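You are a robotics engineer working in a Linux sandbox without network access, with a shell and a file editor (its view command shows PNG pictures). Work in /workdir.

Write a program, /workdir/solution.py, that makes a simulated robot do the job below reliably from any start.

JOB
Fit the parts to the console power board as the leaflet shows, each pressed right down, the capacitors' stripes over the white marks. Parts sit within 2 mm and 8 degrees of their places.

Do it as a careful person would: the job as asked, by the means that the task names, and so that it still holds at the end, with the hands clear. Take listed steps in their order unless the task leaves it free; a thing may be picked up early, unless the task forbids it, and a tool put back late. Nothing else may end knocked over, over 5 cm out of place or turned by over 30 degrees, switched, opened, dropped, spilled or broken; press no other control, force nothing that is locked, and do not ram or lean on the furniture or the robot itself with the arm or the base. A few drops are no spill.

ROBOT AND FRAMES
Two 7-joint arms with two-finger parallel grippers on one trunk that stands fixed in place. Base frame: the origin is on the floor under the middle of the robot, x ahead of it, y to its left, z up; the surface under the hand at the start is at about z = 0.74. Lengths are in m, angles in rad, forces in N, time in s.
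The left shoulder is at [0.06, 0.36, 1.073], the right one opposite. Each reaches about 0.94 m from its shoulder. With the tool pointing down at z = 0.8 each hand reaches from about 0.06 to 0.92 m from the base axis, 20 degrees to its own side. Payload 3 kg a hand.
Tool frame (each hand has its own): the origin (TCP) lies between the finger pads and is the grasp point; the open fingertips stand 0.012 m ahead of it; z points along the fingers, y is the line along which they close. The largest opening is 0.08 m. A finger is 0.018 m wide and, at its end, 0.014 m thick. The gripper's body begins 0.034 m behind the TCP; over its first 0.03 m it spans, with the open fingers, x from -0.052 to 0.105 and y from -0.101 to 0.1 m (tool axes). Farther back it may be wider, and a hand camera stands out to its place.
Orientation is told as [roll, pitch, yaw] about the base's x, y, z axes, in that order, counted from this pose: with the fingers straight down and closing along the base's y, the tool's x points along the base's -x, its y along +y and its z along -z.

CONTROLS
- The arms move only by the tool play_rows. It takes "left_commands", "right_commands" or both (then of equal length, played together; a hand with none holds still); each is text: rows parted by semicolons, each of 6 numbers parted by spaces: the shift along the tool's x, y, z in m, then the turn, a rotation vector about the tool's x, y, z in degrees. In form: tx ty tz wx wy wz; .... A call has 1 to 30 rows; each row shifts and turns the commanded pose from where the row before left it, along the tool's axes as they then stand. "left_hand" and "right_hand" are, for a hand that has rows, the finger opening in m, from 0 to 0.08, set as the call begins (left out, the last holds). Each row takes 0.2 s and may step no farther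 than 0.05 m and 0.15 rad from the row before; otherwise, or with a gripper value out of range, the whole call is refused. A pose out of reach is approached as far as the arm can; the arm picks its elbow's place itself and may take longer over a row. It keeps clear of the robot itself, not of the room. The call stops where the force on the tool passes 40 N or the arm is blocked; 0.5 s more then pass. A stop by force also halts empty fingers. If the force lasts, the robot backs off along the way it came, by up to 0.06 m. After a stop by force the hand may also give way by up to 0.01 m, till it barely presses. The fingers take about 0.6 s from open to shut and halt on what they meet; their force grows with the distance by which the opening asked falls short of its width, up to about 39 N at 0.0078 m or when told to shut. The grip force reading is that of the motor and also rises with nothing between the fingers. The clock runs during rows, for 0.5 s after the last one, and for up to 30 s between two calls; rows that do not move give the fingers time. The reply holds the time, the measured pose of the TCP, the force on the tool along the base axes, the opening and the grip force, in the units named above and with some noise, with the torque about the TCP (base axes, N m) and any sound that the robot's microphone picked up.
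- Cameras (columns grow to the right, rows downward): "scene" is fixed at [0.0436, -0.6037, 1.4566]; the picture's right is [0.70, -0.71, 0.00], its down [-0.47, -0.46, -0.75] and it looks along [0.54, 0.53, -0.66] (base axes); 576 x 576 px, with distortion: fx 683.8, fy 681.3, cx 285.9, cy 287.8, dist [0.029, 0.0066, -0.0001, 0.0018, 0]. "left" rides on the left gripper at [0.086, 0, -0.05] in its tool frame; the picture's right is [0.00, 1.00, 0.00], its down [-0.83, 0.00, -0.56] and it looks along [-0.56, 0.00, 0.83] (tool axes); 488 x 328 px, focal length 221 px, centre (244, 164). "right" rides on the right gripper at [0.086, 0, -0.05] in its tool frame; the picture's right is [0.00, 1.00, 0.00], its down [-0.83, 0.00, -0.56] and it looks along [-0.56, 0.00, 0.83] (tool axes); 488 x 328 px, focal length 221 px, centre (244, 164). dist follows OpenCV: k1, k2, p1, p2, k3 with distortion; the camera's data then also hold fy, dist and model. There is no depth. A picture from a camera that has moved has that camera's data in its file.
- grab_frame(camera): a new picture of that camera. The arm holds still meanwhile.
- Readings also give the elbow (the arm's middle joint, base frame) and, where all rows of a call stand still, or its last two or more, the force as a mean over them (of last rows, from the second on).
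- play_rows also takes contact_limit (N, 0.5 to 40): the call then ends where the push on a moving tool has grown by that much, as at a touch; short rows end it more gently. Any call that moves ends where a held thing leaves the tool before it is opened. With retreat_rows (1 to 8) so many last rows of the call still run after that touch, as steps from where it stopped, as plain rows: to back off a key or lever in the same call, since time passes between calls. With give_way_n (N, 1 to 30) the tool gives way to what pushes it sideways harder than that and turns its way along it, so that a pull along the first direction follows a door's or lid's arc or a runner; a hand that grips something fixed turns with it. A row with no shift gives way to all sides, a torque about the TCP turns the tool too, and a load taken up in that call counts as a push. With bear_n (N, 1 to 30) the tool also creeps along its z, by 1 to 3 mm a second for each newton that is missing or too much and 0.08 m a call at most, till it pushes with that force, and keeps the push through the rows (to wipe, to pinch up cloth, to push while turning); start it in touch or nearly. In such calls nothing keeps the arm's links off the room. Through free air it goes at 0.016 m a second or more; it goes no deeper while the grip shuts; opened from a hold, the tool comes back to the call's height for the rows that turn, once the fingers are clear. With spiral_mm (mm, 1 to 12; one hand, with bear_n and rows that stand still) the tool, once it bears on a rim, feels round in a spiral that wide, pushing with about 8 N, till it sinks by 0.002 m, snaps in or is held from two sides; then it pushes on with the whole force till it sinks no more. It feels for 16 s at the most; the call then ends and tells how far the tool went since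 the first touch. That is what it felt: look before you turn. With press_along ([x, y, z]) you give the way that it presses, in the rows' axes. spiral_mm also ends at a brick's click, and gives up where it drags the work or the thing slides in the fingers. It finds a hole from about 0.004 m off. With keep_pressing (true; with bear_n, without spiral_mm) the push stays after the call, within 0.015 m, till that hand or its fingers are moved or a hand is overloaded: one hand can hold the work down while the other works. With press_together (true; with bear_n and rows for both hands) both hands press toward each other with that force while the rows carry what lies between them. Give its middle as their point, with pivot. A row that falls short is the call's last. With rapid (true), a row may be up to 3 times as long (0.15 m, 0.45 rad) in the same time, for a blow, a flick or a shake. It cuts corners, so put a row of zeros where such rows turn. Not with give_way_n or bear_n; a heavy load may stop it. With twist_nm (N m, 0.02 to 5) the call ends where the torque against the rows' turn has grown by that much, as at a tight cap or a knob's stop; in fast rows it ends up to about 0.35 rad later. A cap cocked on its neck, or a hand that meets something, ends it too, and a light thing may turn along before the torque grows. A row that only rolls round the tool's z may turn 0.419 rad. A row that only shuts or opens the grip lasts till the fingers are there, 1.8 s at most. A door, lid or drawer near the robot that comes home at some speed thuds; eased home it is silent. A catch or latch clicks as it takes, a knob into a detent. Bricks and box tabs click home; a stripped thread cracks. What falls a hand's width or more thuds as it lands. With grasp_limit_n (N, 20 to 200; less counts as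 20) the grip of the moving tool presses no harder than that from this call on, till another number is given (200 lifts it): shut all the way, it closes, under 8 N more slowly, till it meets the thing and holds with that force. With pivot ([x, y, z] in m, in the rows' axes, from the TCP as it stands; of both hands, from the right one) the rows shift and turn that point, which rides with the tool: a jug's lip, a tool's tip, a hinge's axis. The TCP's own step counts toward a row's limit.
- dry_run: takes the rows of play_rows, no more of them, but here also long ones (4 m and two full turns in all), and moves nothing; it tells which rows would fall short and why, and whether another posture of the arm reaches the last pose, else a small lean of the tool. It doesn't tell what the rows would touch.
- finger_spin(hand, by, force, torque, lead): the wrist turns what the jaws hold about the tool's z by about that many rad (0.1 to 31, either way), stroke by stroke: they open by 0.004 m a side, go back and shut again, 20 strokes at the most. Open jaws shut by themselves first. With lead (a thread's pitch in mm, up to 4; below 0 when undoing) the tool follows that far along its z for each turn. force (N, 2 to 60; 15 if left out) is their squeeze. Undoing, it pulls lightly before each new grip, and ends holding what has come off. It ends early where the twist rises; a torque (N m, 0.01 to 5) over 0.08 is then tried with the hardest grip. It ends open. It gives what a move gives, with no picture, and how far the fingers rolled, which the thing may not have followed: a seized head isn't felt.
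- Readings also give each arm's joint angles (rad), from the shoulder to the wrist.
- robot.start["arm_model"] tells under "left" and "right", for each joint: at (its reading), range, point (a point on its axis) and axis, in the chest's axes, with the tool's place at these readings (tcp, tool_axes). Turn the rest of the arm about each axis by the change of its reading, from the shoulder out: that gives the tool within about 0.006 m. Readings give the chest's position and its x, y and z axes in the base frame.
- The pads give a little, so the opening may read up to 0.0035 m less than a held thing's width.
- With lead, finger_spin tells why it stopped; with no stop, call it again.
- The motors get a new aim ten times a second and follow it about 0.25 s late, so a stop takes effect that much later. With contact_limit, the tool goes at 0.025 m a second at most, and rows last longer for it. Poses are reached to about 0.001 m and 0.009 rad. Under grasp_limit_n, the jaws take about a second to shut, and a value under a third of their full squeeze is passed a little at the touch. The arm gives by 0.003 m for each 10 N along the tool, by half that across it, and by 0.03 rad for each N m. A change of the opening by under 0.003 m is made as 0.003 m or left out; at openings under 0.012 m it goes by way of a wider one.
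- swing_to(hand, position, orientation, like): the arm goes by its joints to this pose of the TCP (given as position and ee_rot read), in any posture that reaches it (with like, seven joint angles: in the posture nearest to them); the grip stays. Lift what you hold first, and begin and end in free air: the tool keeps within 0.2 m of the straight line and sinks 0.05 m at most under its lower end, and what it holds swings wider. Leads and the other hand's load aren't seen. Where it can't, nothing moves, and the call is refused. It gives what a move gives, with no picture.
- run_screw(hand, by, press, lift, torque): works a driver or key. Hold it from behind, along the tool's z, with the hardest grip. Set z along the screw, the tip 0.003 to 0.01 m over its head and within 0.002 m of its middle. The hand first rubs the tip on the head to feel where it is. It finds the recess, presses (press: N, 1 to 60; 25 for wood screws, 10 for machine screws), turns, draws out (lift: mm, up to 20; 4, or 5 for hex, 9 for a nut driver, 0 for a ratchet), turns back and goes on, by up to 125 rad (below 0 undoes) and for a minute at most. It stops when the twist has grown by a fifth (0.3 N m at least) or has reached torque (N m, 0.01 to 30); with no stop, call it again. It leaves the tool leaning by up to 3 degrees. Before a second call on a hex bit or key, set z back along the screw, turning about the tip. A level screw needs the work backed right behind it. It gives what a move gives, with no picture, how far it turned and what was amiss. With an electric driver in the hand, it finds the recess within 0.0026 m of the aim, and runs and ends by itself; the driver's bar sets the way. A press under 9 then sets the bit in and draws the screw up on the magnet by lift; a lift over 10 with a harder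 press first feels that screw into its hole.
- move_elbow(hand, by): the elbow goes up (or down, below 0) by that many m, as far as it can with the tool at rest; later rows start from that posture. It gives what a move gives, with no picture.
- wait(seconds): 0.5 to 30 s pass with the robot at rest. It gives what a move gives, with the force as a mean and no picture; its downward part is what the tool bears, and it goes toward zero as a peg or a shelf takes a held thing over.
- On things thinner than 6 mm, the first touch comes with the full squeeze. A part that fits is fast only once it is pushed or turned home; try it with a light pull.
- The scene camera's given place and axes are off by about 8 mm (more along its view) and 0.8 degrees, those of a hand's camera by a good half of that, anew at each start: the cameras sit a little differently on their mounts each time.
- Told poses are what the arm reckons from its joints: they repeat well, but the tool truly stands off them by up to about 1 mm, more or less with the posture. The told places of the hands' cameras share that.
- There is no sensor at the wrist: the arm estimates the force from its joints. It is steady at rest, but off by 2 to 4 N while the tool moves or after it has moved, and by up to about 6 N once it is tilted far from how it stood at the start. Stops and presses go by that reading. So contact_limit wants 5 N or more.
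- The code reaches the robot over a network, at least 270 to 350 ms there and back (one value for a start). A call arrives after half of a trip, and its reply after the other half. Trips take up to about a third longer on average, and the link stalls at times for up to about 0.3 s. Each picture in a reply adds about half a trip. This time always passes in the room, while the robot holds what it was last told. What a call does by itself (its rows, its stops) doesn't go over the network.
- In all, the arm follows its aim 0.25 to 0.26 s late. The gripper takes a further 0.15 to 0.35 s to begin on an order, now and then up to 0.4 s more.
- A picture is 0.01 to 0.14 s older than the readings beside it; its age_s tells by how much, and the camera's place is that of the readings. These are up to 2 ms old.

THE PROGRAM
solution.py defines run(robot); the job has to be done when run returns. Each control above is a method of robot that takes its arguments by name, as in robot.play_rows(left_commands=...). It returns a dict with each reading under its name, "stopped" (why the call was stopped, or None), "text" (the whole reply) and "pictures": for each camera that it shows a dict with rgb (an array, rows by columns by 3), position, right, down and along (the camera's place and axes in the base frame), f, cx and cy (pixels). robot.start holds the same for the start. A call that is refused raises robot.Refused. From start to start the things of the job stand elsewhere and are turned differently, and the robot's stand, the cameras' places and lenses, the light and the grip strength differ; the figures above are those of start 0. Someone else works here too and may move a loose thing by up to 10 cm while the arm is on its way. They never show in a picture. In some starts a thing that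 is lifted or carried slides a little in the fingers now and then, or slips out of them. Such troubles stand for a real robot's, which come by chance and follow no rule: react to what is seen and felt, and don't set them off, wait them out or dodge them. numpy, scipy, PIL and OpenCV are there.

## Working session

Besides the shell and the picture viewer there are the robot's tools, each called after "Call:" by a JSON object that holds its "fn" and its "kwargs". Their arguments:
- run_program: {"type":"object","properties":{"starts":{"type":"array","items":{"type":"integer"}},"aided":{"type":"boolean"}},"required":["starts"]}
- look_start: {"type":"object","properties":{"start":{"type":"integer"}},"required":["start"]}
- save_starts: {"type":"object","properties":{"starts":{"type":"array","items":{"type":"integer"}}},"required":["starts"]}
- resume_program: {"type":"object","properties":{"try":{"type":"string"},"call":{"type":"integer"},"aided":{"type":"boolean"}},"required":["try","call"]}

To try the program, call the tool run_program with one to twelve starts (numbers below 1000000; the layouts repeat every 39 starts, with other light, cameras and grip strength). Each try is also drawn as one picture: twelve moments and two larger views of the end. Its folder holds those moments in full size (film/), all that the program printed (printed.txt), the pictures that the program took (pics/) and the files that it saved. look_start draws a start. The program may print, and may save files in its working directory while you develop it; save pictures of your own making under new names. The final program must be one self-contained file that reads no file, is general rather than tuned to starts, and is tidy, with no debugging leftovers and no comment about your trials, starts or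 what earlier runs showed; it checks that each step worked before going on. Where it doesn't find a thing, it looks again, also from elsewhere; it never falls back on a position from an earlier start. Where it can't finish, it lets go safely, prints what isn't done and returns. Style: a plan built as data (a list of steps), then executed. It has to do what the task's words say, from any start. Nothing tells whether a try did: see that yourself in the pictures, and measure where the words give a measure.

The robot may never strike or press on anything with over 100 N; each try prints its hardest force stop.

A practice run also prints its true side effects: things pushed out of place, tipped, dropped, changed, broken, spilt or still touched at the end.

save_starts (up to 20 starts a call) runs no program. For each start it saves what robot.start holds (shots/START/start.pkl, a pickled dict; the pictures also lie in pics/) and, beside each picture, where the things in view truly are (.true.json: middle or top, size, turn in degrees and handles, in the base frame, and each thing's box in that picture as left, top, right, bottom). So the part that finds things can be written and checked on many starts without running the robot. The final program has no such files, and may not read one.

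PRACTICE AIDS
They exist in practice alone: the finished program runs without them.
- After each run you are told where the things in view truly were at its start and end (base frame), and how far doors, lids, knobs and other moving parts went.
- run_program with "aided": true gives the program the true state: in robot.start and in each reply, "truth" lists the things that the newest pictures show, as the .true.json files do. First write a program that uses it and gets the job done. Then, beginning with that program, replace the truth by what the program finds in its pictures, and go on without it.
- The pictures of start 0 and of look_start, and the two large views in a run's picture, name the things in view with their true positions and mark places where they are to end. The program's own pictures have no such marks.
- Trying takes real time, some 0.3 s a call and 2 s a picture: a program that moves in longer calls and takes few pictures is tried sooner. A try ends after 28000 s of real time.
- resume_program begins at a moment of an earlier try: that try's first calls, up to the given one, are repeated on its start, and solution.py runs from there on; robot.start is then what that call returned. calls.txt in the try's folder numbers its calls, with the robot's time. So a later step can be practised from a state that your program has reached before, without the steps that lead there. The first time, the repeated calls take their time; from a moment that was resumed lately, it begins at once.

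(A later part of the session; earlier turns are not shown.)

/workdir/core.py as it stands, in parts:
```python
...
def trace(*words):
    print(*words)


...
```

```bash
cd /workdir; cat > rt.sh <<'E'
#!/bin/sh
# troubles of runs
for d in runs/$1*; do echo "== $d $(tail -1 $d/trace.txt | cut -c1-30)"; grep -E "TROUBLE|GAVE|search|combed|\] push|inspect|Error|no view|board again|pressed again|clear away|or .*True" $d/trace.txt | sed -E 's/np.float64//g; s/array//g; s/ [0-9]+s cpu[0-9]*//; s/([0-9])\.[0-9]{3,}/\1/g; s/  +/ /g' | cut -c1-${2:-100} | uniq -f1 | head -${3:-25}; done
E
./rt.sh 019_ 90 16
```

```text
== runs/019_start0 [725 1331s cpu157] end
[206] review film capacitor [ 605.04 -309.97 766.61] [ 0. -0. 1.] 375 0.76 True 999
[233] review disc varistor [465.15 130.19 767.13] [-0. 0. 1.] 81 0.41 True 999
[493] push left [ 6.26 94.79 0. ] ((-97), ([-0.49, 0.31, 0. ])) 0.08
== runs/019_start1 [750 1407s cpu151] end
[145] TROUBLE the part sits otherwise in the fingers than was planned
[268] review disc varistor [464.41 230.37 766.79] [0. 0. 1.] 85 0.42 True 999
[515] push left [20. -0. 0.] ((89), ([ 0., -0., 0.])) 0.0
== runs/019_start14 [679 1235s cpu144] end
[75] push right [-1.11 19.97 0. ] ((3), ([-0.52, -0.03, 0. ])) 0.08
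[183] TROUBLE the part is not where it was
[239] review disc varistor [465.07 129.99 767.07] [0. 0. 1.] 91 0.45 True 999
[379] review small capacitor [605.07 129.83 769.58] [-0. -0. 1.] 142 0.4 True 122
== runs/019_start17 [890 1735s cpu190] end
[187] TROUBLE the part has slid in the fingers
[187] inspect [ 0. -60. 120.] 4
[195] TROUBLE the part sits otherwise in the fingers than was planned
[338] review disc varistor [364.59 229.65 766.53] [-0. 0. 1.] 86 0.43 True 999
[432] search table transformer
[633] or 7.6 (True, ((-1e-14), ([ 0., 0., -0.])), (0), (0))
[757] TROUBLE the part slipped out of the right hand
[757] search round large capacitor [ 414.57 -265.05 747.53]
[862] TROUBLE the part has slid in the fingers
[862] inspect [185. 40. 120.] 4
== runs/019_start18 [1051 2003s cpu819] end
[186] TROUBLE the part has slid in the fingers
[186] inspect [ 0. -60. 120.] 4
[194] TROUBLE the part sits otherwise in the fingers than was planned
[312] review disc varistor [414.93 230.15 766.9 ] [0. 0. 1.] 91 0.46 True 999
[457] review small capacitor [414.63 169.99 769.39] [-0. -0. 1.] 128 0.36 True 76
[586] TROUBLE the part is not where it was
[586] search round transistor heat sink [315.53 -43.56 747.92]
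[599] search table transistor heat sink
[733] combed [514.9 474.45 762.39] 188 0.37
[739] TROUBLE the part is not where it was
[745] search round transistor heat sink [450.39 356.75 747.92]
[754] search table transistor heat sink
[796] combed [333.37 474.93 761.38] 314 0.33
[806] TROUBLE the part has moved
[822] TROUBLE the part is not where it was
[822] search round transistor heat sink [327.81 487.83 747.92]
== runs/019_start19 [801 1617s cpu301] end
[210] search table disc varistor
[254] combed [414.83 229.81 767.01] 42 0.23
[260] TROUBLE the part is not where it was
[260] search round disc varistor [414.83 229.81 748.01]
[286] spot [489.45 178.39 756.01] 1 ('transistor heat sink', ([484.18, 170.3 , 773. ]), -1
[286] review disc varistor [415.15 229.96 767. ] [-0. -0. 1.] 33 0.2 True 999
[396] TROUBLE the part is not where it was
[396] search round transformer [379.89 -3.88 748.01]
[495] push left [33.94 -8.56 0. ] ((-14), ([ 0., -0., 0.])) 0.0
[513] push left [19.45 -4.68 0. ] ((-13), ([ 0., -0., 0.])) 0.0
[531] push left [19.42 -4.77 0. ] ((-13), ([ 0., -0., 0.])) 0.0
[595] push left [ -1.54 -49.98 0. ] ((-1), ([ 0., -0., 0.])) 0.0
== runs/019_start22 [798 1516s cpu169] end
[196] TROUBLE the right arm fell short of its goal
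[203] push right [-13.46 14.79 0. ] ((132), ([ 0., -0., 0.])) 0.0
[288] review disc varistor [564.59 130.21 766.74] [0. 0. 1.] 100 0.49 True 999
[427] review small capacitor [ 705.24 -250.18 769.27] [-0. -0. 1.] 131 0.37 True 126
[501] TROUBLE the pins did not find their holes
[501] inspect [-185. 40. 120.] 4
[532] or 8.5 (True, ((-30), ([-0., -0., 0.])), (0), (0))
[607] TROUBLE the part is not where it was
[607] search round transistor heat sink [ 476.43 -176.56 747.77]
[629] TROUBLE the part is not where it was
[629] search round transistor heat sink [ 476.63 -175.58 747.77]
== runs/019_start24 [738 1478s cpu192] end
[216] review disc varistor [414.98 230.33 767.1 ] [0. 0. 1.] 84 0.42 True 999
[433] TROUBLE the part is not where it was
[476] TROUBLE the pins did not find their holes
[476] inspect [185. 40. 120.] 5
[511] push left [-0.98 79.99 0. ] ((-91), ([-0.26, 0.26, 0. ])) 0.08
[534] push left [-0.08 80. 0. ] ((-89), ([-0. , 0.26, 0. ])) 0.08
== runs/019_start27 [777 1493s cpu143] end
[107] inspect [ 0. -60. 120.] 4
[185] TROUBLE the part has slid in the fingers
[185] inspect [ 0. -60. 120.] 4
[193] TROUBLE the part sits otherwise in the fingers than was planned
[257] clear away large capacitor [ 465.05 -283.29 759.11]
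[285] or 11.0 (True, ((105), ([-0.25, -0.07, 0. ])), (0.03), (0.04))
[285] push right [-19.99 -0.48 0. ] ((1), ([ 0., -0., 0.])) 0.0
[348] review disc varistor [364.78 130.75 766.46] [0. 0. 1.] 92 0.46 True 999
[372] TROUBLE the part is not where it was
== runs/019_start37 [740 1496s cpu183] end
[154] spot [495.45 130.68 756.02] 2 ('transistor heat sink', ([484.97, 120.07, 772.99]), -
[201] review film capacitor [ 555.32 -259.55 766.52] [0. 0. 1.] 341 0.7 True 999
[232] review disc varistor [415.01 180.26 767.01] [-0. 0. 1.] 85 0.43 True 999
[258] TROUBLE the part is not where it was
[422] pressed again [-3.82 -3.42 0.21] [-6.7 -2.8 29.9]
[424] TROUBLE the right arm fell short of its goal
[424] inspect [-185. 40. 120.] 4
[455] push left [49.94 -2.35 0. ] ((87), ([ 0., -0., 0.])) 0.0
[522] or 7.6 (True, ((-9e-16), ([ 0., 0., -0.])), (0), (0))
[522] push right [ -8.07 -94.66 0. ] ((-4), ([ 0., -0., 0.])) 0.0
[663] inspect [-185. 40. 120.] 4
[665] TROUBLE the right arm fell short of its goal
[665] inspect [-185. 40. 120.] 4
[735] pressed again [ -0.26 0.26 -13.49] [-7.5 -0.7 26. ]
[737] TROUBLE the right arm fell short of its goal
== runs/019_start6 [657 1302s cpu185] end
[244] spot [642.59 182.71 756.22] 1 ('transistor heat sink', ([634.96, 170.78, 773.21]), -
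[244] review disc varistor [564.76 230.63 767.21] [-0. 0. 1.] 95 0.47 True 999
[308] or 6.9 (True, ((-1e-15), ([ 0., -0., 0.])), (0), (0))
[379] TROUBLE the part is not where it was
[412] review small capacitor [ 704.71 -149.16 769.69] [-0. 0. 1.] 118 0.33 True 81
[441] review small capacitor [704.76 230.98 769.69] [-0. 0. 1.] 81 0.23 True 52
[517] TROUBLE the part is not where it was
[580] review large capacitor [634.12 230.44 775.15] [-0. -0. 1.] 152 0.23 True 78
== runs/019_start7 [883 1814s cpu247] end
[210] or 9.2 (True, ((15), ([ 0.2 , 0.05, -0. ])), (0), (0))
[210] push right [19.45 4.65 0. ] ((13), ([ 0.06, -0.25, 0. ])) 0.0
[227] TROUBLE the film capacitor cannot be got at
[293] review disc varistor [565.05 230.33 767.05] [0. 0. 1.] 80 0.42 True 999
[474] pressed again [ -1.12 8.68 -11.93] [-14.5 -1.4 30. ]
[476] TROUBLE the right arm fell short of its goal
[477] inspect [185. 40. 120.] 5
[494] TROUBLE the part sits otherwise in the fingers than was planned
[624] TROUBLE the fingers met something on their way
[664] or 9.8 (True, ((165.0), ([-0.07, -0.25, 0. ])), (0), (0))
[804] inspect [185. 40. 120.] 4
```

```bash
cd /workdir && ls && wc -l src/*.py && cat src/00_head.py src/99_run.py && cat rt.sh tr.sh
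```

```text
__pycache__
bd.py
build.sh
core.py
devlib.py
ds.py
e.sh
ed.py
harness.py
mk
mock.py
mon.sh
mt.sh
o1.txt
o2.txt
off.py
pics
rp.py
rt.sh
runs
shots
sk.py
solution.py
src
start0
sv.py
t1.py
t10.py
t11.py
t12.py
t13.py
t14.py
t15.py
t16.py
t17.py
t18.py
t19.py
t2.py
t20.py
t21.py
t22.py
t23.py
t24.py
t25.py
t26.py
t27.py
t3.py
t30.py
t31.py
t32.py
t33.py
t34.py
t35.py
t36.py
t37.py
t38.py
t39.py
t4.py
t40.py
t41.py
t42.py
t43.py
t44.py
t45.py
t46.py
t5.py
t6.py
t7.py
t8.py
t9.py
tr.sh
truth.py
v
viewparts.py
x1.py
x2.py
x3.py
x4.py
    22 src/00_head.py
    68 src/10_geom.py
   198 src/20_models.py
   201 src/30_board.py
   228 src/40_fit.py
   151 src/50_search.py
    98 src/60_solids.py
   245 src/65_arms.py
   389 src/70_bench.py
   339 src/75_grasps.py
   195 src/80_work.py
   422 src/85_fitter.py
    29 src/99_run.py
  2585 total
"""Fit the thirteen parts to the console power board in the order of the leaflet.

Poses are 4 x 4 matrices in the base frame, in metres; the shape tables are in millimetres.
A part's own frame has its origin in the middle of the underside of its body, z up (the pins
point along -z), and x and y along the board's x and y when it is fitted.
"""
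import itertools
from contextlib import suppress
from dataclasses import dataclass, replace
from functools import cache

import cv2
import numpy as np
from scipy.optimize import least_squares
from scipy.spatial.transform import Rotation

MM = 1e-3
HANDS = ("left", "right")
OTHER = {"left": "right", "right": "left"}
SIDE = {"left": 1.0, "right": -1.0}
X, Y, Z = np.eye(3)



# ----------------------------------------------------------------------------------- the plan

PLAN = [
    ("get_bearings",),
    ("fit", "J2"), ("fit", "J1"),
    ("fit", "C1"), ("fit", "RV1"),
    ("fit", "D1"),
    ("fit", "L1"),
    ("fit", "T1"),
    ("fit", "C5"), ("fit", "C4"), ("fit", "C6"),
    ("fit", "Q1"),
    ("fit", "C2"), ("fit", "C3"),
    ("stand_clear",),
]


def run(robot):
    fitter = Fitter(robot)
    try:
        for skill, *arguments in PLAN:
            getattr(fitter, skill)(*arguments)
    except Trouble as trouble:
        left = [place for skill, *places in PLAN for place in places if not fitter.bench or place not in fitter.bench.fitted]
        print(f"Stopped, as {trouble}. Not fitted: {', '.join(left) or 'nothing'}.")
        with suppress(Trouble):
            fitter.stand_clear()
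        trace("GAVE UP", trouble)  # DBG
#!/bin/sh
# troubles of runs
for d in runs/$1*; do echo "== $d $(tail -1 $d/trace.txt | cut -c1-30)"; grep -E "TROUBLE|GAVE|search|combed|\] push|inspect|Error|no view|board again|pressed again|clear away|or .*True" $d/trace.txt | sed -E 's/np.float64//g; s/array//g; s/ [0-9]+s cpu[0-9]*//; s/([0-9])\.[0-9]{3,}/\1/g; s/  +/ /g' | cut -c1-${2:-100} | uniq -f1 | head -${3:-25}; done
#!/bin/sh
# tr.sh RUN [from] [count]
grep -v -E "spot|^  |^$" /workdir/runs/$1/trace.txt | sed -e 's/np.float64//g; s/array//g; s/ cpu[0-9]*//; s/  */ /g' | awk -v f=${2:-0} '{split(substr($1,2),a," "); if (a[1]+0>=f) print}' | head -${3:-40} | cut -c1-170
```

```bash
cd /workdir && cat src/85_fitter.py
```

```text
# ------------------------------------------------------------------------- handling the parts

TOUCH = 7.0                 # N, the least push that the arms tell from their own noise
PRESS = 25.0                # N, to push a part home
GIVE = 0.15 * MM            # by which an arm yields to each newton across its tool
PULL = 4.5 * MM             # of lift, which pulls with about 13 N on a part that does not follow
HOVER = 36 * MM             # of a part's underside over the board, before it goes down
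SHADE = 0.45                # how much darker than usual a part may show under a hand
MOST_MOVES = 30             # for one footprint
MOST_MISSES = 4             # with one hold on a part


def in_hand(arm, view):
    """A view in the frame of the tool that holds a part, with that hand's fingers hiding what they cover."""
    hidden = view.hidden if view.hand == arm.hand else np.maximum(view.hidden, finger_nearness(view, arm.tool, arm.opening))
    return replace(view, camera=inverse(arm.tool) @ view.camera, hidden=hidden, ground=None, dim=SHADE)


def grip_freedom(load):
    """How a part may sit between two flat pads: options for fitting it in the tool frame."""
    spin = 15 if KINDS[load.name].round else 0.5
    return {"axes": frame(load.pose[:3, 2], np.cross(Y, load.pose[:3, 2])), "spread": (4, 2, 4, 0.5, 3, spin)}


def refitted_in_hand(load, views, tilts):
    """A held part as the views show it, which may have swung between the pads by about one of these angles."""
    def swung(angle):
        return replace(load, pose=pose(rotation=turn(Y, angle)) @ load.pose)

    options = [fitted_part(swung(angle), views, **grip_freedom(swung(angle))) for angle in tilts]
    return max(options, key=lambda part: part.gain - 0.5 * angle_between(part.pose, load.pose))


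def held_grasp(arm):
    return Grasp(inverse(arm.load.pose), round(arm.span + 0.8 * MM, 4), 1.0)


class Fitter(Worker):
    """Takes the parts from the table, turns them over between the hands and presses them into the board."""

    def __init__(self, robot):
        super().__init__(robot)
        self.detours = 0            # how often a part was laid down again on the way to the present footprint
        self.surveys = 0

    def fit(self, place):
        """Work towards one footprint, move by move, until its part is home."""
        self.detours = self.setbacks = 0
        self.bench.fumbles = []
        for arm in self.arms:
            arm.mishaps = []
        for _ in range(MOST_MOVES):
            try:
                self.advance(Planner(self.bench, self.arms, place, SET_DOWN_COST * (1 + self.detours)))
            except Trouble as trouble:
                trace("TROUBLE", trouble)  # DBG
                self.setbacks += 1
                self.errand[0].mishaps.append(self.errand[1])
                for arm in self.arms:
                    arm.misses += 1
                self.recover()
            if place in self.bench.fitted:
                return
        raise Trouble(f"the {PLACES[place][0]} did not go into {place}")

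    def advance(self, planner):
        """Make the move that the state of the hands calls for."""
        arm = next((arm for arm in self.arms if arm.load), None)
        if arm is None:
            parts, litter = self.bench.candidates(planner.name), self.bench.near(self.bench.seat(planner.place)[:3, 3])
            if self.rig.missing:
                return self.search_round()
            if litter and self.setbacks % 4 < 3:
                return self.clear_away(litter[0], planner)
            return self.fetch(planner, parts) if parts else self.search_table(planner.name)
        if arm.load.name == planner.name and arm.misses < MOST_MISSES:
            if seatings(self.bench, arm, planner.place, [held_grasp(arm)], 0.3 * MM):
                return self.insert(arm, planner.place)
            taker = self.rig.other(arm)
            cost, giving, taking = best_pair([held_grasp(arm)], planner.finals[taker.hand], 1.8 * MM)
            meeting = meeting_pose(self.bench, arm, giving, taker, taking) if cost < planner.detour + 1.5 else None
            if meeting is not None:
                return self.hand_over(arm, meeting, taking, planner.finals[taker.hand])
        return self.set_down(arm, planner)

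    def nearest_arm(self, point):
        return self.rig.arms["left" if point[1] > 0 else "right"]

    def search_round(self):
        """Look for a part round the point at which it went missing."""
        bench, (name, point), self.rig.missing = self.bench, self.rig.missing, None
        point, known = np.r_[point[:2], bench.tray[2, 3]], len(bench.candidates(name))
        trace("search round", name, point * 1e3)  # DBG
        views = self.look_around(self.nearest_arm(point), point, 0, (0.22, 0.28), 3)
        keep("search", views, bench=bench, name=name, point=point)  # DBG
        centre = apply(inverse(bench.tray), point)[:2]
        bench.discover(views, centre, (0.16, 0.16))
        if len(bench.candidates(name)) <= known:
            bench.comb(name, views, centre, (0.085, 0.085))

    def search_table(self, name):
        """Map the whole table anew, each time from other sides, and comb it for a part that does not show."""
        bench, self.surveys = self.bench, self.surveys + 1
        trace("search table", name)  # DBG
        views = [view for arm in self.arms for view in self.survey(arm, (0, 40, -40)[self.surveys % 3])]
        bench.locate_leaflet(views)
        bench.locate_tray(views)
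        views = [bench.backdrop(view) for view in views]
        views += self.look_around(self.nearest_arm(bench.board[:3, 3]), bench.board[:3, 3], 90 * (self.surveys % 2), (0.22, 0.28))
        keep("survey", views, bench=bench, name=name)  # DBG
        bench.loose = []
        bench.discover(views, *TABLE_REGION)
        for region in ((apply(inverse(bench.tray), bench.board[:3, 3])[:2], BOARD_HALF + 15 * MM), TABLE_REGION):
            if not bench.candidates(name):
                bench.comb(name, views, *region)

    def fetch(self, planner, parts):
        """Have a close look at the handiest of these parts, then pick it up or make room for that."""
        (_, arm, grasp), part = min(((planner.choose(part), part) for part in parts), key=lambda option: option[0][0])
        point = part.middle
        yaw = yaw_and_lean(part.pose @ grasp.pose)[0] if grasp else 0
        views = self.look_around(arm or self.nearest_arm(point), point, yaw, (0.135, 0.18, 0.24))
        keep("review", views, before=part, bench=self.bench)  # DBG
        known = len(self.bench.candidates(planner.name))
        part = self.bench.review(views, part)
        if part is None:
            if len(self.bench.candidates(planner.name)) < known:
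                self.rig.missing = planner.name, point
            raise Trouble("the part is not where it was")
        cost, arm, grasp = planner.choose(part)
        trace("fetch", planner.place, round(cost, 1), arm and arm.hand, grasp and (grasp.pose[:3, 3] * 1e3, grasp.pose[:3, 2], round(grasp.hold, 2), grasp.opening))  # DBG
        if cost > planner.detour + 3.5:
            cost, arm, grasp = min((cost, arm, grasp), planner.snatch(part), key=lambda option: option[0])
            trace("  or", round(cost, 1), grasp and (grasp.rough, yaw_and_lean(part.pose @ grasp.pose), grasp.width, grasp.opening))  # DBG
            effort, *way = planner.push(part)
            trace("  push would cost", round(effort, 1))  # DBG
            if effort < cost:
                return self.push(part, *way)
        if grasp is not None:
            return self.pick(arm, part, grasp)
        neighbours = [other for other in self.bench.near(part.middle) if other.name != part.name]
        if neighbours and planner.detour:
            return self.clear_away(neighbours[self.setbacks % len(neighbours)], planner)
        raise Trouble(f"the {part.name} cannot be got at")

    def clear_away(self, part, planner):
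        """Fetch a part that lies in the way; unless it is the one that is wanted, the next move lays it aside."""
        place = next(place for place, (kind, _) in PLACES.items() if kind == part.name)
        trace("clear away", part.name, part.middle * 1e3)  # DBG
        self.fetch(planner if part.name == planner.name else Planner(self.bench, self.arms, place, 0.0), [part])

    def pick(self, arm, part, grasp):
        rig, bench = self.rig, self.bench
        self.go(arm, part.pose @ grasp.pose @ pose(-APPROACH * Z), grasp.opening)
        view = replace(bench.backdrop(rig.look(arm)), dim=SHADE)
        if not part.planted and bench.best_views([view], part.middle):
            fresh = fitted_part(part, [view], spread=(3, 3, 0.3, 0.5, 0.5, 5), stages=(2, 1, 1, 0, 0))
            keep("hover", [view], before=part, after=fresh)  # DBG
            trace("  hover", (fresh.middle - part.middle) * 1e3, round(angle_between(fresh.pose, part.pose), 1), round(fresh.gain), round(fresh.share, 2))  # DBG
            if fresh.share > 0.4 * part.share and np.linalg.norm(fresh.middle - part.middle) < 4 * MM:
                part.pose = fresh.pose
            elif not arm.bad_luck(arm.tool):
                raise Trouble("the part has moved")
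        goal = part.pose @ grasp.pose
        try:
            self.close_in(arm, goal)
            slack = arm.force
            self.take_hold(arm, part, grasp)
            self.draw_out(arm, slack)
        except Trouble:
            bench.fumbles.append(goal)
            self.let_go(arm, grasp.opening)
            raise
        bench.loose.remove(part)
        arm.misses += MOST_MISSES * grasp.rough
        rig.slide(arm, shifted(arm.aim, 0.055 * Z))

    def draw_out(self, arm, slack):
        """Ease a part off the table; if its pins stick in a pad, work them loose by twisting under a light pull."""
        start = shifted(arm.aim, GIVE * np.clip((arm.force - slack) * (1, 1, 0), -20, 20))
        upright = (start @ arm.load.pose)[2, 2] > 0.9
        for _ in range(12):
            goal = shifted(start, (arm.tool[2, 3] + PULL - start[2, 3]) * Z)
            self.rig.play(arm, [between(arm.aim, goal, 0.5), goal, goal])
            trace("  draw out", arm.force - slack, round((goal[2, 3] - arm.tool[2, 3]) * 1e3, 1), round((goal[2, 3] - start[2, 3]) * 1e3, 1))  # DBG
            if goal[2, 3] - arm.tool[2, 3] < 0.55 * PULL or arm.force[2] - slack[2] > -6:
                return
            if not upright:
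                break
            axis = apply(goal, arm.load.middle)
            angles = ((8, 16, 16, 8, 0, -8, -16, -16, -8, 0) * 3)
            self.rig.play(arm, [pose(axis - turn(Z, angle) @ axis, turn(Z, angle)) @ goal for angle in angles])
            arm.misses = 1
        raise Trouble("the part is stuck")

    def close_in(self, arm, goal):
        """Bring open fingers round a part, feeling for anything in their way."""
        self.rig.slide(arm, goal @ pose(-24 * MM * Z))
        self.rig.settle(arm, goal @ pose(-24 * MM * Z))
        reply = self.rig.play(arm, straight(arm.aim, goal, 0.005), contact_limit=TOUCH)
        trace("  close in", to_vector(inverse(goal) @ arm.tool)[:3] * 1e3)  # DBG
        if not reply["stopped"]:
            self.rig.settle(arm, goal)
        if distance(arm.tool, goal) > 2.5 * MM:
            raise Trouble("the fingers met something on their way")

    def take_hold(self, arm, part, grasp):
        """Shut the fingers and make sure that the part is between them."""
        self.rig.grip(arm, 0.0)
        trace("  grip", round(arm.opening * 1e3, 1), "of", grasp.width * 1e3)  # DBG
        if not (0.45 if grasp.rough else 0.6) * grasp.width - 1 * MM < arm.opening < grasp.width + 3 * MM:
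            raise Trouble("the fingers did not meet the part")
        x, _, z = (inverse(arm.tool) @ part.pose @ grasp.pose)[:3, 3]
        arm.load = replace(part, pose=pose((x, 0, z)) @ inverse(grasp.pose), planted=False)
        arm.span, arm.misses = arm.opening, 0

    def let_go(self, arm, opening):
        """Open the fingers this far and draw them back."""
        arm.load = None
        self.rig.grip(arm, opening)
        self.rig.slide(arm, arm.aim @ pose(-APPROACH * Z))

    def measure(self, arm, before, views):
        """Bring what was known of a held part up to date from views in its holder's frame."""
        part = refitted_in_hand(before, views, (0, 20, -20))
        arm.load = best_way_round(part, views, **grip_freedom(part))
        part = arm.load  # DBG
        trace("  measure", to_vector(part.pose @ inverse(before.pose))[3:] * 57.3, (part.middle - before.middle) * 1e3, round(part.gain), round(part.share, 2))  # DBG
        keep("measure", views, before=before, after=part, tool=arm.tool, opening=arm.opening, hand=arm.hand)  # DBG

    def hand_over(self, giver, meeting, taking, choices):
        """Pass a part to the other hand, which takes it from its top."""
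        rig, taker = self.rig, self.rig.other(giver)
        trace("meet", apply(inverse(self.bench.tray), (meeting @ taking.pose)[:3, 3]) * 1e3)  # DBG
        self.go(giver, meeting @ inverse(giver.load.pose))
        ready = meeting @ taking.pose @ pose(-APPROACH * Z)
        asides = [ready @ pose((0, side * 0.045, -0.01)) for side in (1, -1)]
        room = gaps(HAND_BODY + finger_solids(OPEN), asides, giver.solids().at(giver.tool) + self.bench.obstacles(), 0.06)
        views = []
        for stop in (asides[np.argmax(room)], ready):
            self.travel(taker, stop, taking.opening)
            views.append(in_hand(giver, rig.look(taker, False)))
        self.measure(giver, giver.load, views)
        part_pose = giver.tool @ giver.load.pose
        choices = [grasp for grasp in choices if angle_between(part_pose @ grasp.pose, taker.aim) < 50]
        _, _, taking = best_pair([held_grasp(giver)], within_reach(taker, choices, part_pose), 1.2 * MM)
        if taking is None:
            raise Trouble("the part sits otherwise in the fingers than was planned")
        goal = part_pose @ taking.pose
        trace("hand over", taking.pose[:3, 3] * 1e3, taking.pose[:3, 1], round(taking.hold, 2))  # DBG
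        self.travel(taker, goal @ pose(-APPROACH * Z), taking.opening)
        try:
            self.close_in(taker, goal)
            self.take_hold(taker, replace(giver.load, pose=part_pose), taking)
        except Trouble:
            self.let_go(taker, taking.opening)
            raise
        self.let_go(giver, max(giver.span + 8 * MM, NARROWEST))

    def inspect(self, arm):
        """Show a held part to the other hand's camera from two sides, and from more while it is in doubt."""
        viewer, side, before = self.rig.other(arm), arm.side, arm.load
        height = KINDS[before.name].size[2] * MM
        rotation, sight = turn(X, 52 * side) @ pointing(-75 * side), turn(X, 40 * side) @ -Z
        turns = [turn(X, -50 * side) @ pointing(yaw * side) for yaw in (-40, 40, 140, 95, -90)]
        for spot, _ in handling_spots(self.bench, before.name):
            point = spot + 0.12 * Z
            post = pose(point - (0.105 + 0.7 * height) * sight - rotation @ CAMERA_PLACE, rotation)
            stances = [pose(point - R @ apply(before.pose, 0.3 * height * Z), R) for R in turns]
            stances = [T for T in stances if arm.strain_at(T) < 0.8 and gaps(arm.solids(), T, self.bench.obstacles())[0] > 8 * MM]
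            if len(stances) > 2 and viewer.strain_at(post) < 0.8 and gaps(viewer.solids(), post, self.bench.obstacles())[0] > 8 * MM:
                break
        else:
            raise Trouble("there is no room to look at the part")
        trace("inspect", apply(inverse(self.bench.tray), point) * 1e3, len(stances))  # DBG
        self.go(arm, stances[0])
        self.travel(viewer, post, OPEN)
        views = [in_hand(arm, self.rig.look(viewer, False))]
        for stance in stances[1:]:
            if (path := self.route(arm, stance)) is not None:
                self.rig.move(arm, path)
                views.append(in_hand(arm, self.rig.look(viewer, False)))
                self.measure(arm, before, views)
                if min(arm.load.end_lead, arm.load.spin_lead) >= SURE and arm.load.credible:
                    return

    def has_slid(self, arm, view):
        """Whether the holder's own picture shows the part elsewhere in the fingers than it is thought to be."""
        own, load = in_hand(arm, view), arm.load
        part = refitted_in_hand(load, [own], (0,))
        before, after = (own.project(apply(T, KINDS[load.name].shape.corners))[0] for T in (load.pose, part.pose))
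        shift = np.linalg.norm(np.mean(after - before, 0))
        keep("slide", [own], before=load, after=part, tool=arm.tool)  # DBG
        trace("  slide", round(shift, 1), (part.middle - load.middle) * 1e3, to_vector(part.pose @ inverse(load.pose))[3:] * 57.3, round(part.share, 2))  # DBG
        return shift > 5.5 or angle_between(part.pose, load.pose) > 7 or not part.credible

    def insert(self, arm, place):
        """Set the held part on its footprint and press it home."""
        rig, bench = self.rig, self.bench
        checked = arm.misses > 0 or arm.load.spin_lead < SURE
        if checked:
            self.inspect(arm)
        ways = seatings(bench, arm, place, [held_grasp(arm)], 0.3 * MM)
        if not ways:
            raise Trouble("the part sits otherwise in the fingers than was planned")
        grasp, seat = ways[0]
        seat, hover = inverse(bench.board) @ seat, shifted(seat @ grasp.pose, HOVER * Z)
        self.go(arm, hover)
        view = rig.look(arm, False)
        if self.has_slid(arm, view) and not checked:
            raise Trouble("the part has slid in the fingers")
        if not self.track_board(arm, view):
            self.find_board_again(arm)
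            self.go(arm, shifted(bench.board @ seat @ grasp.pose, HOVER * Z))
        if not self.press_home(arm, bench.board @ seat @ grasp.pose):
            rig.slide(arm, shifted(arm.aim, HOVER * Z))
            raise Trouble("the pins did not find their holes")
        bench.fitted.append(place)
        self.let_go(arm, grasp.opening)
        view = rig.look(arm)
        self.track_board(arm, view)
        keep("seated", [view], before=Part(PLACES[place][0], bench.board @ seat), bench=bench)  # DBG
        trace("FITTED", place)  # DBG

    def press_home(self, arm, goal):
        """Lower the held part until the tool is at its goal, feeling for the holes; tell whether it went in."""
        rig = self.rig
        rig.slide(arm, shifted(goal, 26 * MM * Z))
        rig.settle(arm, shifted(goal, 26 * MM * Z))
        if not rig.play(arm, straight(arm.aim, shifted(goal, 9 * MM * Z), 0.005), contact_limit=TOUCH)["stopped"]:
            rig.settle(arm, shifted(goal, 8.5 * MM * Z))
        trace("  above", (arm.tool[:3, 3] - goal[:3, 3]) * 1e3)  # DBG
        if arm.tool[2, 3] - goal[2, 3] > 14 * MM:
            return False
        reply = rig.play(arm, [arm.aim] * 3, bear_n=PRESS, spiral_mm=4, press_along=list(-arm.aim[2, :3]))
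        trace("  pressed", (arm.tool[:3, 3] - goal[:3, 3]) * 1e3, arm.force)  # DBG
        if "snap" not in reply["text"] and arm.tool[2, 3] - goal[2, 3] < 5 * MM:
            reply = rig.play(arm, [arm.aim] * 15, bear_n=PRESS + 5, press_along=list(-arm.aim[2, :3]))
            trace("  pressed again", (arm.tool[:3, 3] - goal[:3, 3]) * 1e3, arm.force)  # DBG
        deep = arm.tool[2, 3] - goal[2, 3] < 1 * MM
        return "snap" in reply["text"] or (deep and not self.has_slid(arm, rig.look(arm, False)))

    def track_board(self, arm, view):
        """Follow the board in a view that the held part may partly block; False if it is not where it was."""
        view = self.bench.backdrop(view)
        if arm.load:
            local = inverse(view.camera) @ arm.tool @ arm.load.pose
            held = draw(KINDS[arm.load.name].shape, local, view.lens, (0, 0, *view.hidden.shape[::-1]))[1]
            view.hidden = np.maximum(view.hidden, held)
        keep("footprint", [view], bench=self.bench)  # DBG
        return self.bench.track_board(view)

    def find_board_again(self, arm):
        """Look at the board from higher up, and follow it if it has been moved."""
        bench, before = self.bench, self.bench.board
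        views = [self.look_from(arm, viewpoint(before[:3, 3], 0.22, pointing(yaw, 10))) for yaw in (30, -30)]
        views = [view for view in views if view]
        if views:
            bench.locate_board(views)
            trace("board again", to_vector(inverse(before) @ bench.board) * 1e3)  # DBG
            keep("board", views, bench=bench, old=before)  # DBG
            if distance(before, bench.board) < 3 * MM and angle_between(before, bench.board) < 1.5:
                bench.board = before

    def set_down(self, arm, planner):
        """Lay the held part on a free patch of the mat, turned so that it is easy to take again."""
        bench, load = self.bench, arm.load
        body, obstacles, middle = part_solids(load.name), bench.obstacles(), KINDS[load.name].middle
        spots = [(u, v) for v in (-0.1, -0.075, -0.03, 0.02) for u in np.arange(-0.29, 0.3, 0.029)]
        spots = [apply(bench.tray, (*spot, 0)) for spot in sorted(spots, key=lambda spot: -spot[1] + 0.3 * abs(spot[0]))]
        spots = [spot for spot in spots if gaps(solid(34, 34, (1, 60), round=True), pose(spot), obstacles)[0] > 0]
        options = []
        for spot, pitch, yaw in itertools.product(spots[:10:2], resting_pitches(load), (0, 90, -90, 45, -45, 180)):
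            lying = pose(rotation=pointing(yaw, pitch)) @ load.pose
            for limit in (50, 40, 30, 20):
                held = pose(rotation=pointing(yaw, np.clip(pitch, -limit, limit)))
                goal, rest = (shifted(T, spot - (*apply(posed, middle)[:2], body.at(posed).extent(Z)[0]))
                              for T, posed in ((held, held @ load.pose), (lying, lying)))
                hand = HAND_BODY + finger_solids(min(arm.span + 16 * MM, OPEN), arm.span)
                if gaps(hand, shifted(goal, 2 * MM * Z), obstacles)[0] > 0 and gaps(HAND_BODY, goal, obstacles)[0] > 5 * MM:
                    cost = 0.05 * max(0.0, abs(pitch) - limit) + arm.strain_at(goal) + 2 * arm.bad_luck(goal)
                    options += [(cost, goal, Part(load.name, rest, share=1.0))] if np.isfinite(cost) else []
                    break
        if not options:
            raise Trouble("there is no free place to lay the part")
        options = sorted(options, key=lambda option: option[0])[:8]
        if planner and load.name == planner.name:
            options.sort(key=lambda option: option[0] + planner.choose(option[2])[0])
        cost, goal, part = options[0]
        trace("set down", round(cost, 1), apply(inverse(bench.tray), part.middle) * 1e3, yaw_and_lean(goal))  # DBG
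        self.go(arm, shifted(goal, 0.04 * Z))
        self.rig.slide(arm, shifted(goal, 0.012 * Z))
        self.rig.play(arm, straight(arm.aim, goal, 0.004) + [goal], contact_limit=TOUCH)
        bench.loose.append(part)
        self.detours += 1
        self.let_go(arm, min(arm.span + 16 * MM, OPEN))

    def push(self, part, arm, start, opening, shift):
        """Shove a part that the fingers cannot get round to a freer place."""
        trace("push", arm.hand, shift * 1e3, yaw_and_lean(start), opening)  # DBG
        self.go(arm, start @ pose(-APPROACH * Z), opening)
        try:
            self.close_in(arm, start)
            goal = shifted(start, shift * (1 + 4 * MM / np.linalg.norm(shift)))
            self.rig.play(arm, straight(arm.aim, goal, 0.004), contact_limit=TOUCH + 3)
            part.pose = shifted(part.pose, shift + arm.tool[:3, 3] - goal[:3, 3])
            self.rig.slide(arm, between(arm.aim, start, 0.1))
        finally:
            self.rig.slide(arm, arm.aim @ pose(-APPROACH * Z))

    def stand_clear(self):
        """Lay down whatever a hand still holds, and take both hands away."""
        for arm in self.arms:
            for _ in range(3):
                with suppress(Trouble):
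                    if arm.load:
                        self.set_down(arm, None)
                self.recover()
        for arm in sorted(self.arms, key=lambda arm: -arm.tool[2, 3]):
            self.park(arm)
```

```bash
cd /workdir && cat src/80_work.py
```

```text
# ----------------------------------------------------------------------- travelling and looking

# Views of the board for calibrating a camera: pitch and yaw of the tool, and distance.
CALIBRATION_VIEWS = ((0, 0, 0.21), (12, 70, 0.17), (5, 0, 0.14), (12, -70, 0.17), (25, 0, 0.19))
# Views that cover the table: camera place beside the tray's middle, pitch of the tool.
SURVEY_VIEWS = {
    "left": ((0.0, 0.0, 12), (-0.17, 0.0, 12), (-0.34, 0.02, 12), (-0.34, -0.13, 25), (-0.17, -0.13, 25)),
    "right": ((0.0, -0.13, 25), (0.17, -0.13, 25), (0.34, -0.13, 25), (0.34, 0.02, 12), (0.17, 0.0, 12)),
}
TABLE_REGION = ((0.0, 0.04), (0.456, 0.22))
FINGER_BIAS = np.array([0.9, 0.0, -0.1]) * MM


class Worker:
    """Moves the hands about the bench without touching anything, and keeps track of what is on it."""

    def __init__(self, robot):
        self.rig = Rig(robot)
        self.arms = list(self.rig.arms.values())
        self.bench = None
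        self.errand = None          # the arm that travelled last, and its goal
        self.setbacks = 0           # moves that went wrong on the way to the present footprint

    def route(self, arm, goal, opening=None):
        """A path to a pose that keeps clear of everything, or None."""
        start, body, other = arm.aim, arm.solids(), self.rig.other(arm)
        if opening is not None:
            body += finger_solids(max(opening, arm.opening), min(opening, arm.opening))
        groups = [other.solids().at(other.tool)] + ([self.bench.obstacles()] if self.bench else [])
        rooms = [np.clip(gaps(body, [start, goal], group).min() - 1 * MM, -5 * MM, 20 * MM) for group in groups]
        detours = [()]
        if self.bench:
            table, front = self.bench.tray[2, 3], self.bench.tray[0, 3] - 0.03
            for height in (table + 0.10, table + 0.17):
                up, down = (shifted(T, max(0.0, height - T[2, 3]) * Z) for T in (start, goal))
                back, forth = (shifted(T, min(0.0, front - T[0, 3]) * X) for T in (up, down))
                detours += [(down,), (up,), (up, down), (up, forth, down), (up, back, down), (up, back, forth, down)]
            out, lead = (T @ pose(-0.07 * Z) for T in (start, goal))
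            hub = pose((max(0.5, front), 0.2 * arm.side, table + 0.22), pointing())
            detours += [(out,), (lead,), (out, lead), (hub,), (hub, lead), (out, hub), (out, hub, lead), (up, hub, down)]
        tried = set()
        for share, corners in itertools.product((1.0, 0.4), detours):
            path, joints, last = [], arm.joints, start
            for corner in (*corners, goal):
                if distance(last, corner) < 1e-6 and angle_between(last, corner) < 0.01:
                    continue
                plain = [(0, yaw_change(last, corner), joints)] if share < 1 else []
                for _, yaw, joints in arm.ways_round(joints, last, corner) or plain:
                    fine = sweep(last, corner, yaw, 0.012, 6)
                    if all(gaps(body, fine, group).min() >= min(room, share * room) for group, room in zip(groups, rooms)):
                        path += [*sweep(last, corner, yaw), corner]
                        last = corner
                        break
                else:
                    break
            else:
                path = path[:-1] or [goal]
                outline = np.round(path, 3).tobytes()
                if outline not in tried and self.rig.can_follow(arm, path):
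                    return path
                tried.add(outline)
        return None

    def go(self, arm, goal, opening=None):
        """Travel to a pose in free air; the other hand, if empty, first gets out of the way."""
        other = self.rig.other(arm)
        if not other.load and (other.side * (other.tool[1, 3] - goal[1, 3]) < 0.36 or other.side * other.tool[1, 3] < 0.2):
            self.park(other)
        if abs(arm.joints[2]) > (1.5 if arm.load else 1.1):
            self.park(arm)
        self.travel(arm, goal, opening)

    def park(self, arm):
        if distance(arm.tool, arm.park) > 0.02:
            self.travel(arm, arm.park, None if arm.load else OPEN)
        self.rig.unwind(arm)

    def travel(self, arm, goal, opening=None):
        self.errand = arm, goal
        path = self.route(arm, goal, opening)
        if path is None:
            raise Trouble(f"no clear way for the {arm.hand} hand")
        self.rig.move(arm, path, opening)

    def recover(self):
        """Get both hands up into free air."""
        for arm in self.arms:
            if self.bench and gaps(arm.solids(), arm.tool, self.bench.obstacles())[0] < 10 * MM:
                with suppress(Trouble):
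                    self.rig.play(arm, straight(arm.aim, shifted(arm.aim, 0.05 * Z), 0.01))

    def look_from(self, arm, goal):
        """A picture from a pose, or None if the hand cannot get there."""
        if np.isinf(arm.strain_at(goal)):
            return None
        if self.bench and gaps(arm.solids() + finger_solids(OPEN), goal, self.bench.obstacles())[0] < 12 * MM:
            return None
        load = arm.load
        try:
            self.go(arm, goal, None if load else OPEN)
        except Trouble as trouble:
            trace("  no view:", trouble)  # DBG
            if arm.load is not load:
                raise
            self.recover()
            return None
        return self.rig.look(arm)

    def look_around(self, arm, point, yaw, distances, count=2):
        """Pictures of a point from different sides, as near to either side of this yaw as there is room."""
        views, sights = [], []
        first = 1 if nearest_turn(yaw_and_lean(arm.aim)[0], yaw) > yaw else -1
        offsets = (55, -55, 30, -30, 90, -90, 0, 130, -130, 180)
        viewers = [arm] if arm.load else [arm, self.rig.other(arm)]
        for apart, viewer, away, aside, offset in itertools.product((27, 15), viewers, distances, (0, 0.4, -0.4), offsets):
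            rotation = pointing(yaw + first * offset + 17 * (self.setbacks % 4))
            goal = viewpoint(point + aside * away * rotation[:, 1], away, rotation)
            sight = apply(goal, CAMERA_PLACE) - point
            sight /= np.linalg.norm(sight)
            if len(views) == count or len(sights) == count + 3:
                break
            if all(sight @ taken < np.cos(np.radians(apart)) for taken in sights) and (view := self.look_from(viewer, goal)):
                views += self.bench.best_views([self.bench.backdrop(view)], point)
                sights.append(sight)
        return views

    def survey(self, arm, yaw=0):
        """Pictures of this arm's half of the table."""
        views = [self.look_from(arm, viewpoint(apply(self.bench.tray, (u, v, 0.25)), 0, pointing(yaw, pitch)))
                 for u, v, pitch in SURVEY_VIEWS[arm.hand]]
        return [view for view in views if view]

    def find_board(self):
        """Search for the board, from one place after another."""
        for x, y in ((0.42, 0.0), (0.36, -0.2), (0.36, 0.2), (0.46, 0.0)):
            arm = self.rig.arms["left" if y >= 0 else "right"]
            view = self.look_from(arm, pose((x, y, 1.0), pointing()))
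            if view:
                board, score = search_board(view, 0.765)
                if score > 0.35 and (sighting := sight_board(view, board)):
                    position, x_axis = sighting[2][:3, 3], sighting[2][:3, 0]
                    return pose((*position[:2], board[2, 3]), frame(Z, x_axis))
        raise Trouble("the board is nowhere to be seen")

    def get_bearings(self):
        """Find the board, calibrate the cameras on it and map the table."""
        for arm in self.arms:
            self.rig.move(arm, straight(arm.aim, shifted(arm.aim, (min(0.0, 0.45 - arm.aim[0, 3]), 0, 0.02))))
        self.bench = Bench(self.find_board())
        board = self.bench.board
        close, wide = [], []
        for arm in self.arms:
            close += [self.look_from(arm, viewpoint(apply(board, (0, -0.01, 0)), away, pointing(yaw, pitch)))
                      for pitch, yaw, away in CALIBRATION_VIEWS]
            wide += self.survey(arm)
        self.take_stock([view for view in close if view], wide)

    def take_stock(self, close, wide):
        board = self.bench.board
        sightings = [(view, *sighting[:2]) for view in close + wide[::3] if (sighting := sight_board(view, board))]
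        for arm in self.arms:
            if sum(view.hand == arm.hand for view, _, _ in sightings) < 2:
                raise Trouble(f"the {arm.hand} camera did not make out the board")
            arm.card = mat_colour([view for view in close + wide if view.hand == arm.hand])
            _state["cards"][arm.hand] = arm.card  # DBG
        for view in close + wide:
            view.colours = balanced(view.rgb, self.rig.arms[view.hand].card, True)
        fingers, told = {}, {arm.hand: arm.eye for arm in self.arms}
        for _ in range(2):
            board, eyes, offsets = calibrate(sightings, board, told, fingers)
            fingers = fingers or {hand: grasp_point([view for view in close if view.hand == hand], eyes[hand]) for hand in HANDS}
        for arm in self.arms:
            arm.eye, arm.offset = eyes[arm.hand], offsets[arm.hand]
            arm.tool = arm.aim = shifted(arm.tool, arm.offset)
        for view in close + wide:
            view.tool = shifted(view.tool, offsets[view.hand])
            view.camera = view.tool @ eyes[view.hand]
            view.hidden = finger_nearness(view, view.tool, view.opening)
        trace("board", board[:3, 3] * 1e3, np.degrees(to_vector(board)[3:]), len(sightings), [(to_vector(inverse(told[h]) @ eyes[h]) * 1e3, offsets[h] * 1e3) for h in HANDS])  # DBG
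        self.bench = Bench(pose(board[:3, 3], frame(Z, board[:3, 0])))
        self.bench.locate_tray(wide)
        self.bench.locate_leaflet(wide)
        trace("tray", to_vector(inverse(board) @ self.bench.tray) * 1e3, "leaflet", to_vector(inverse(board) @ self.bench.leaflet) * 1e3)  # DBG
        self.bench.discover([self.bench.backdrop(view) for view in close + wide], *TABLE_REGION)


def grasp_point(views, eye):
    """Where a hand's fingers show its grasp point to be, in the frame of its camera."""
    seen = []
    for view in views:
        bare = replace(view, camera=eye, hidden=np.zeros_like(view.hidden))
        T, _ = fit_shape(finger_shape(view.opening), np.eye(4), [bare], (3, 3, 3, 0.01, 0.01, 0.01), stages=(2, 2, 1, 1, 0, 0))
        seen.append(apply(inverse(eye) @ T, -FINGER_BIAS))
    return np.median(seen, 0)
```

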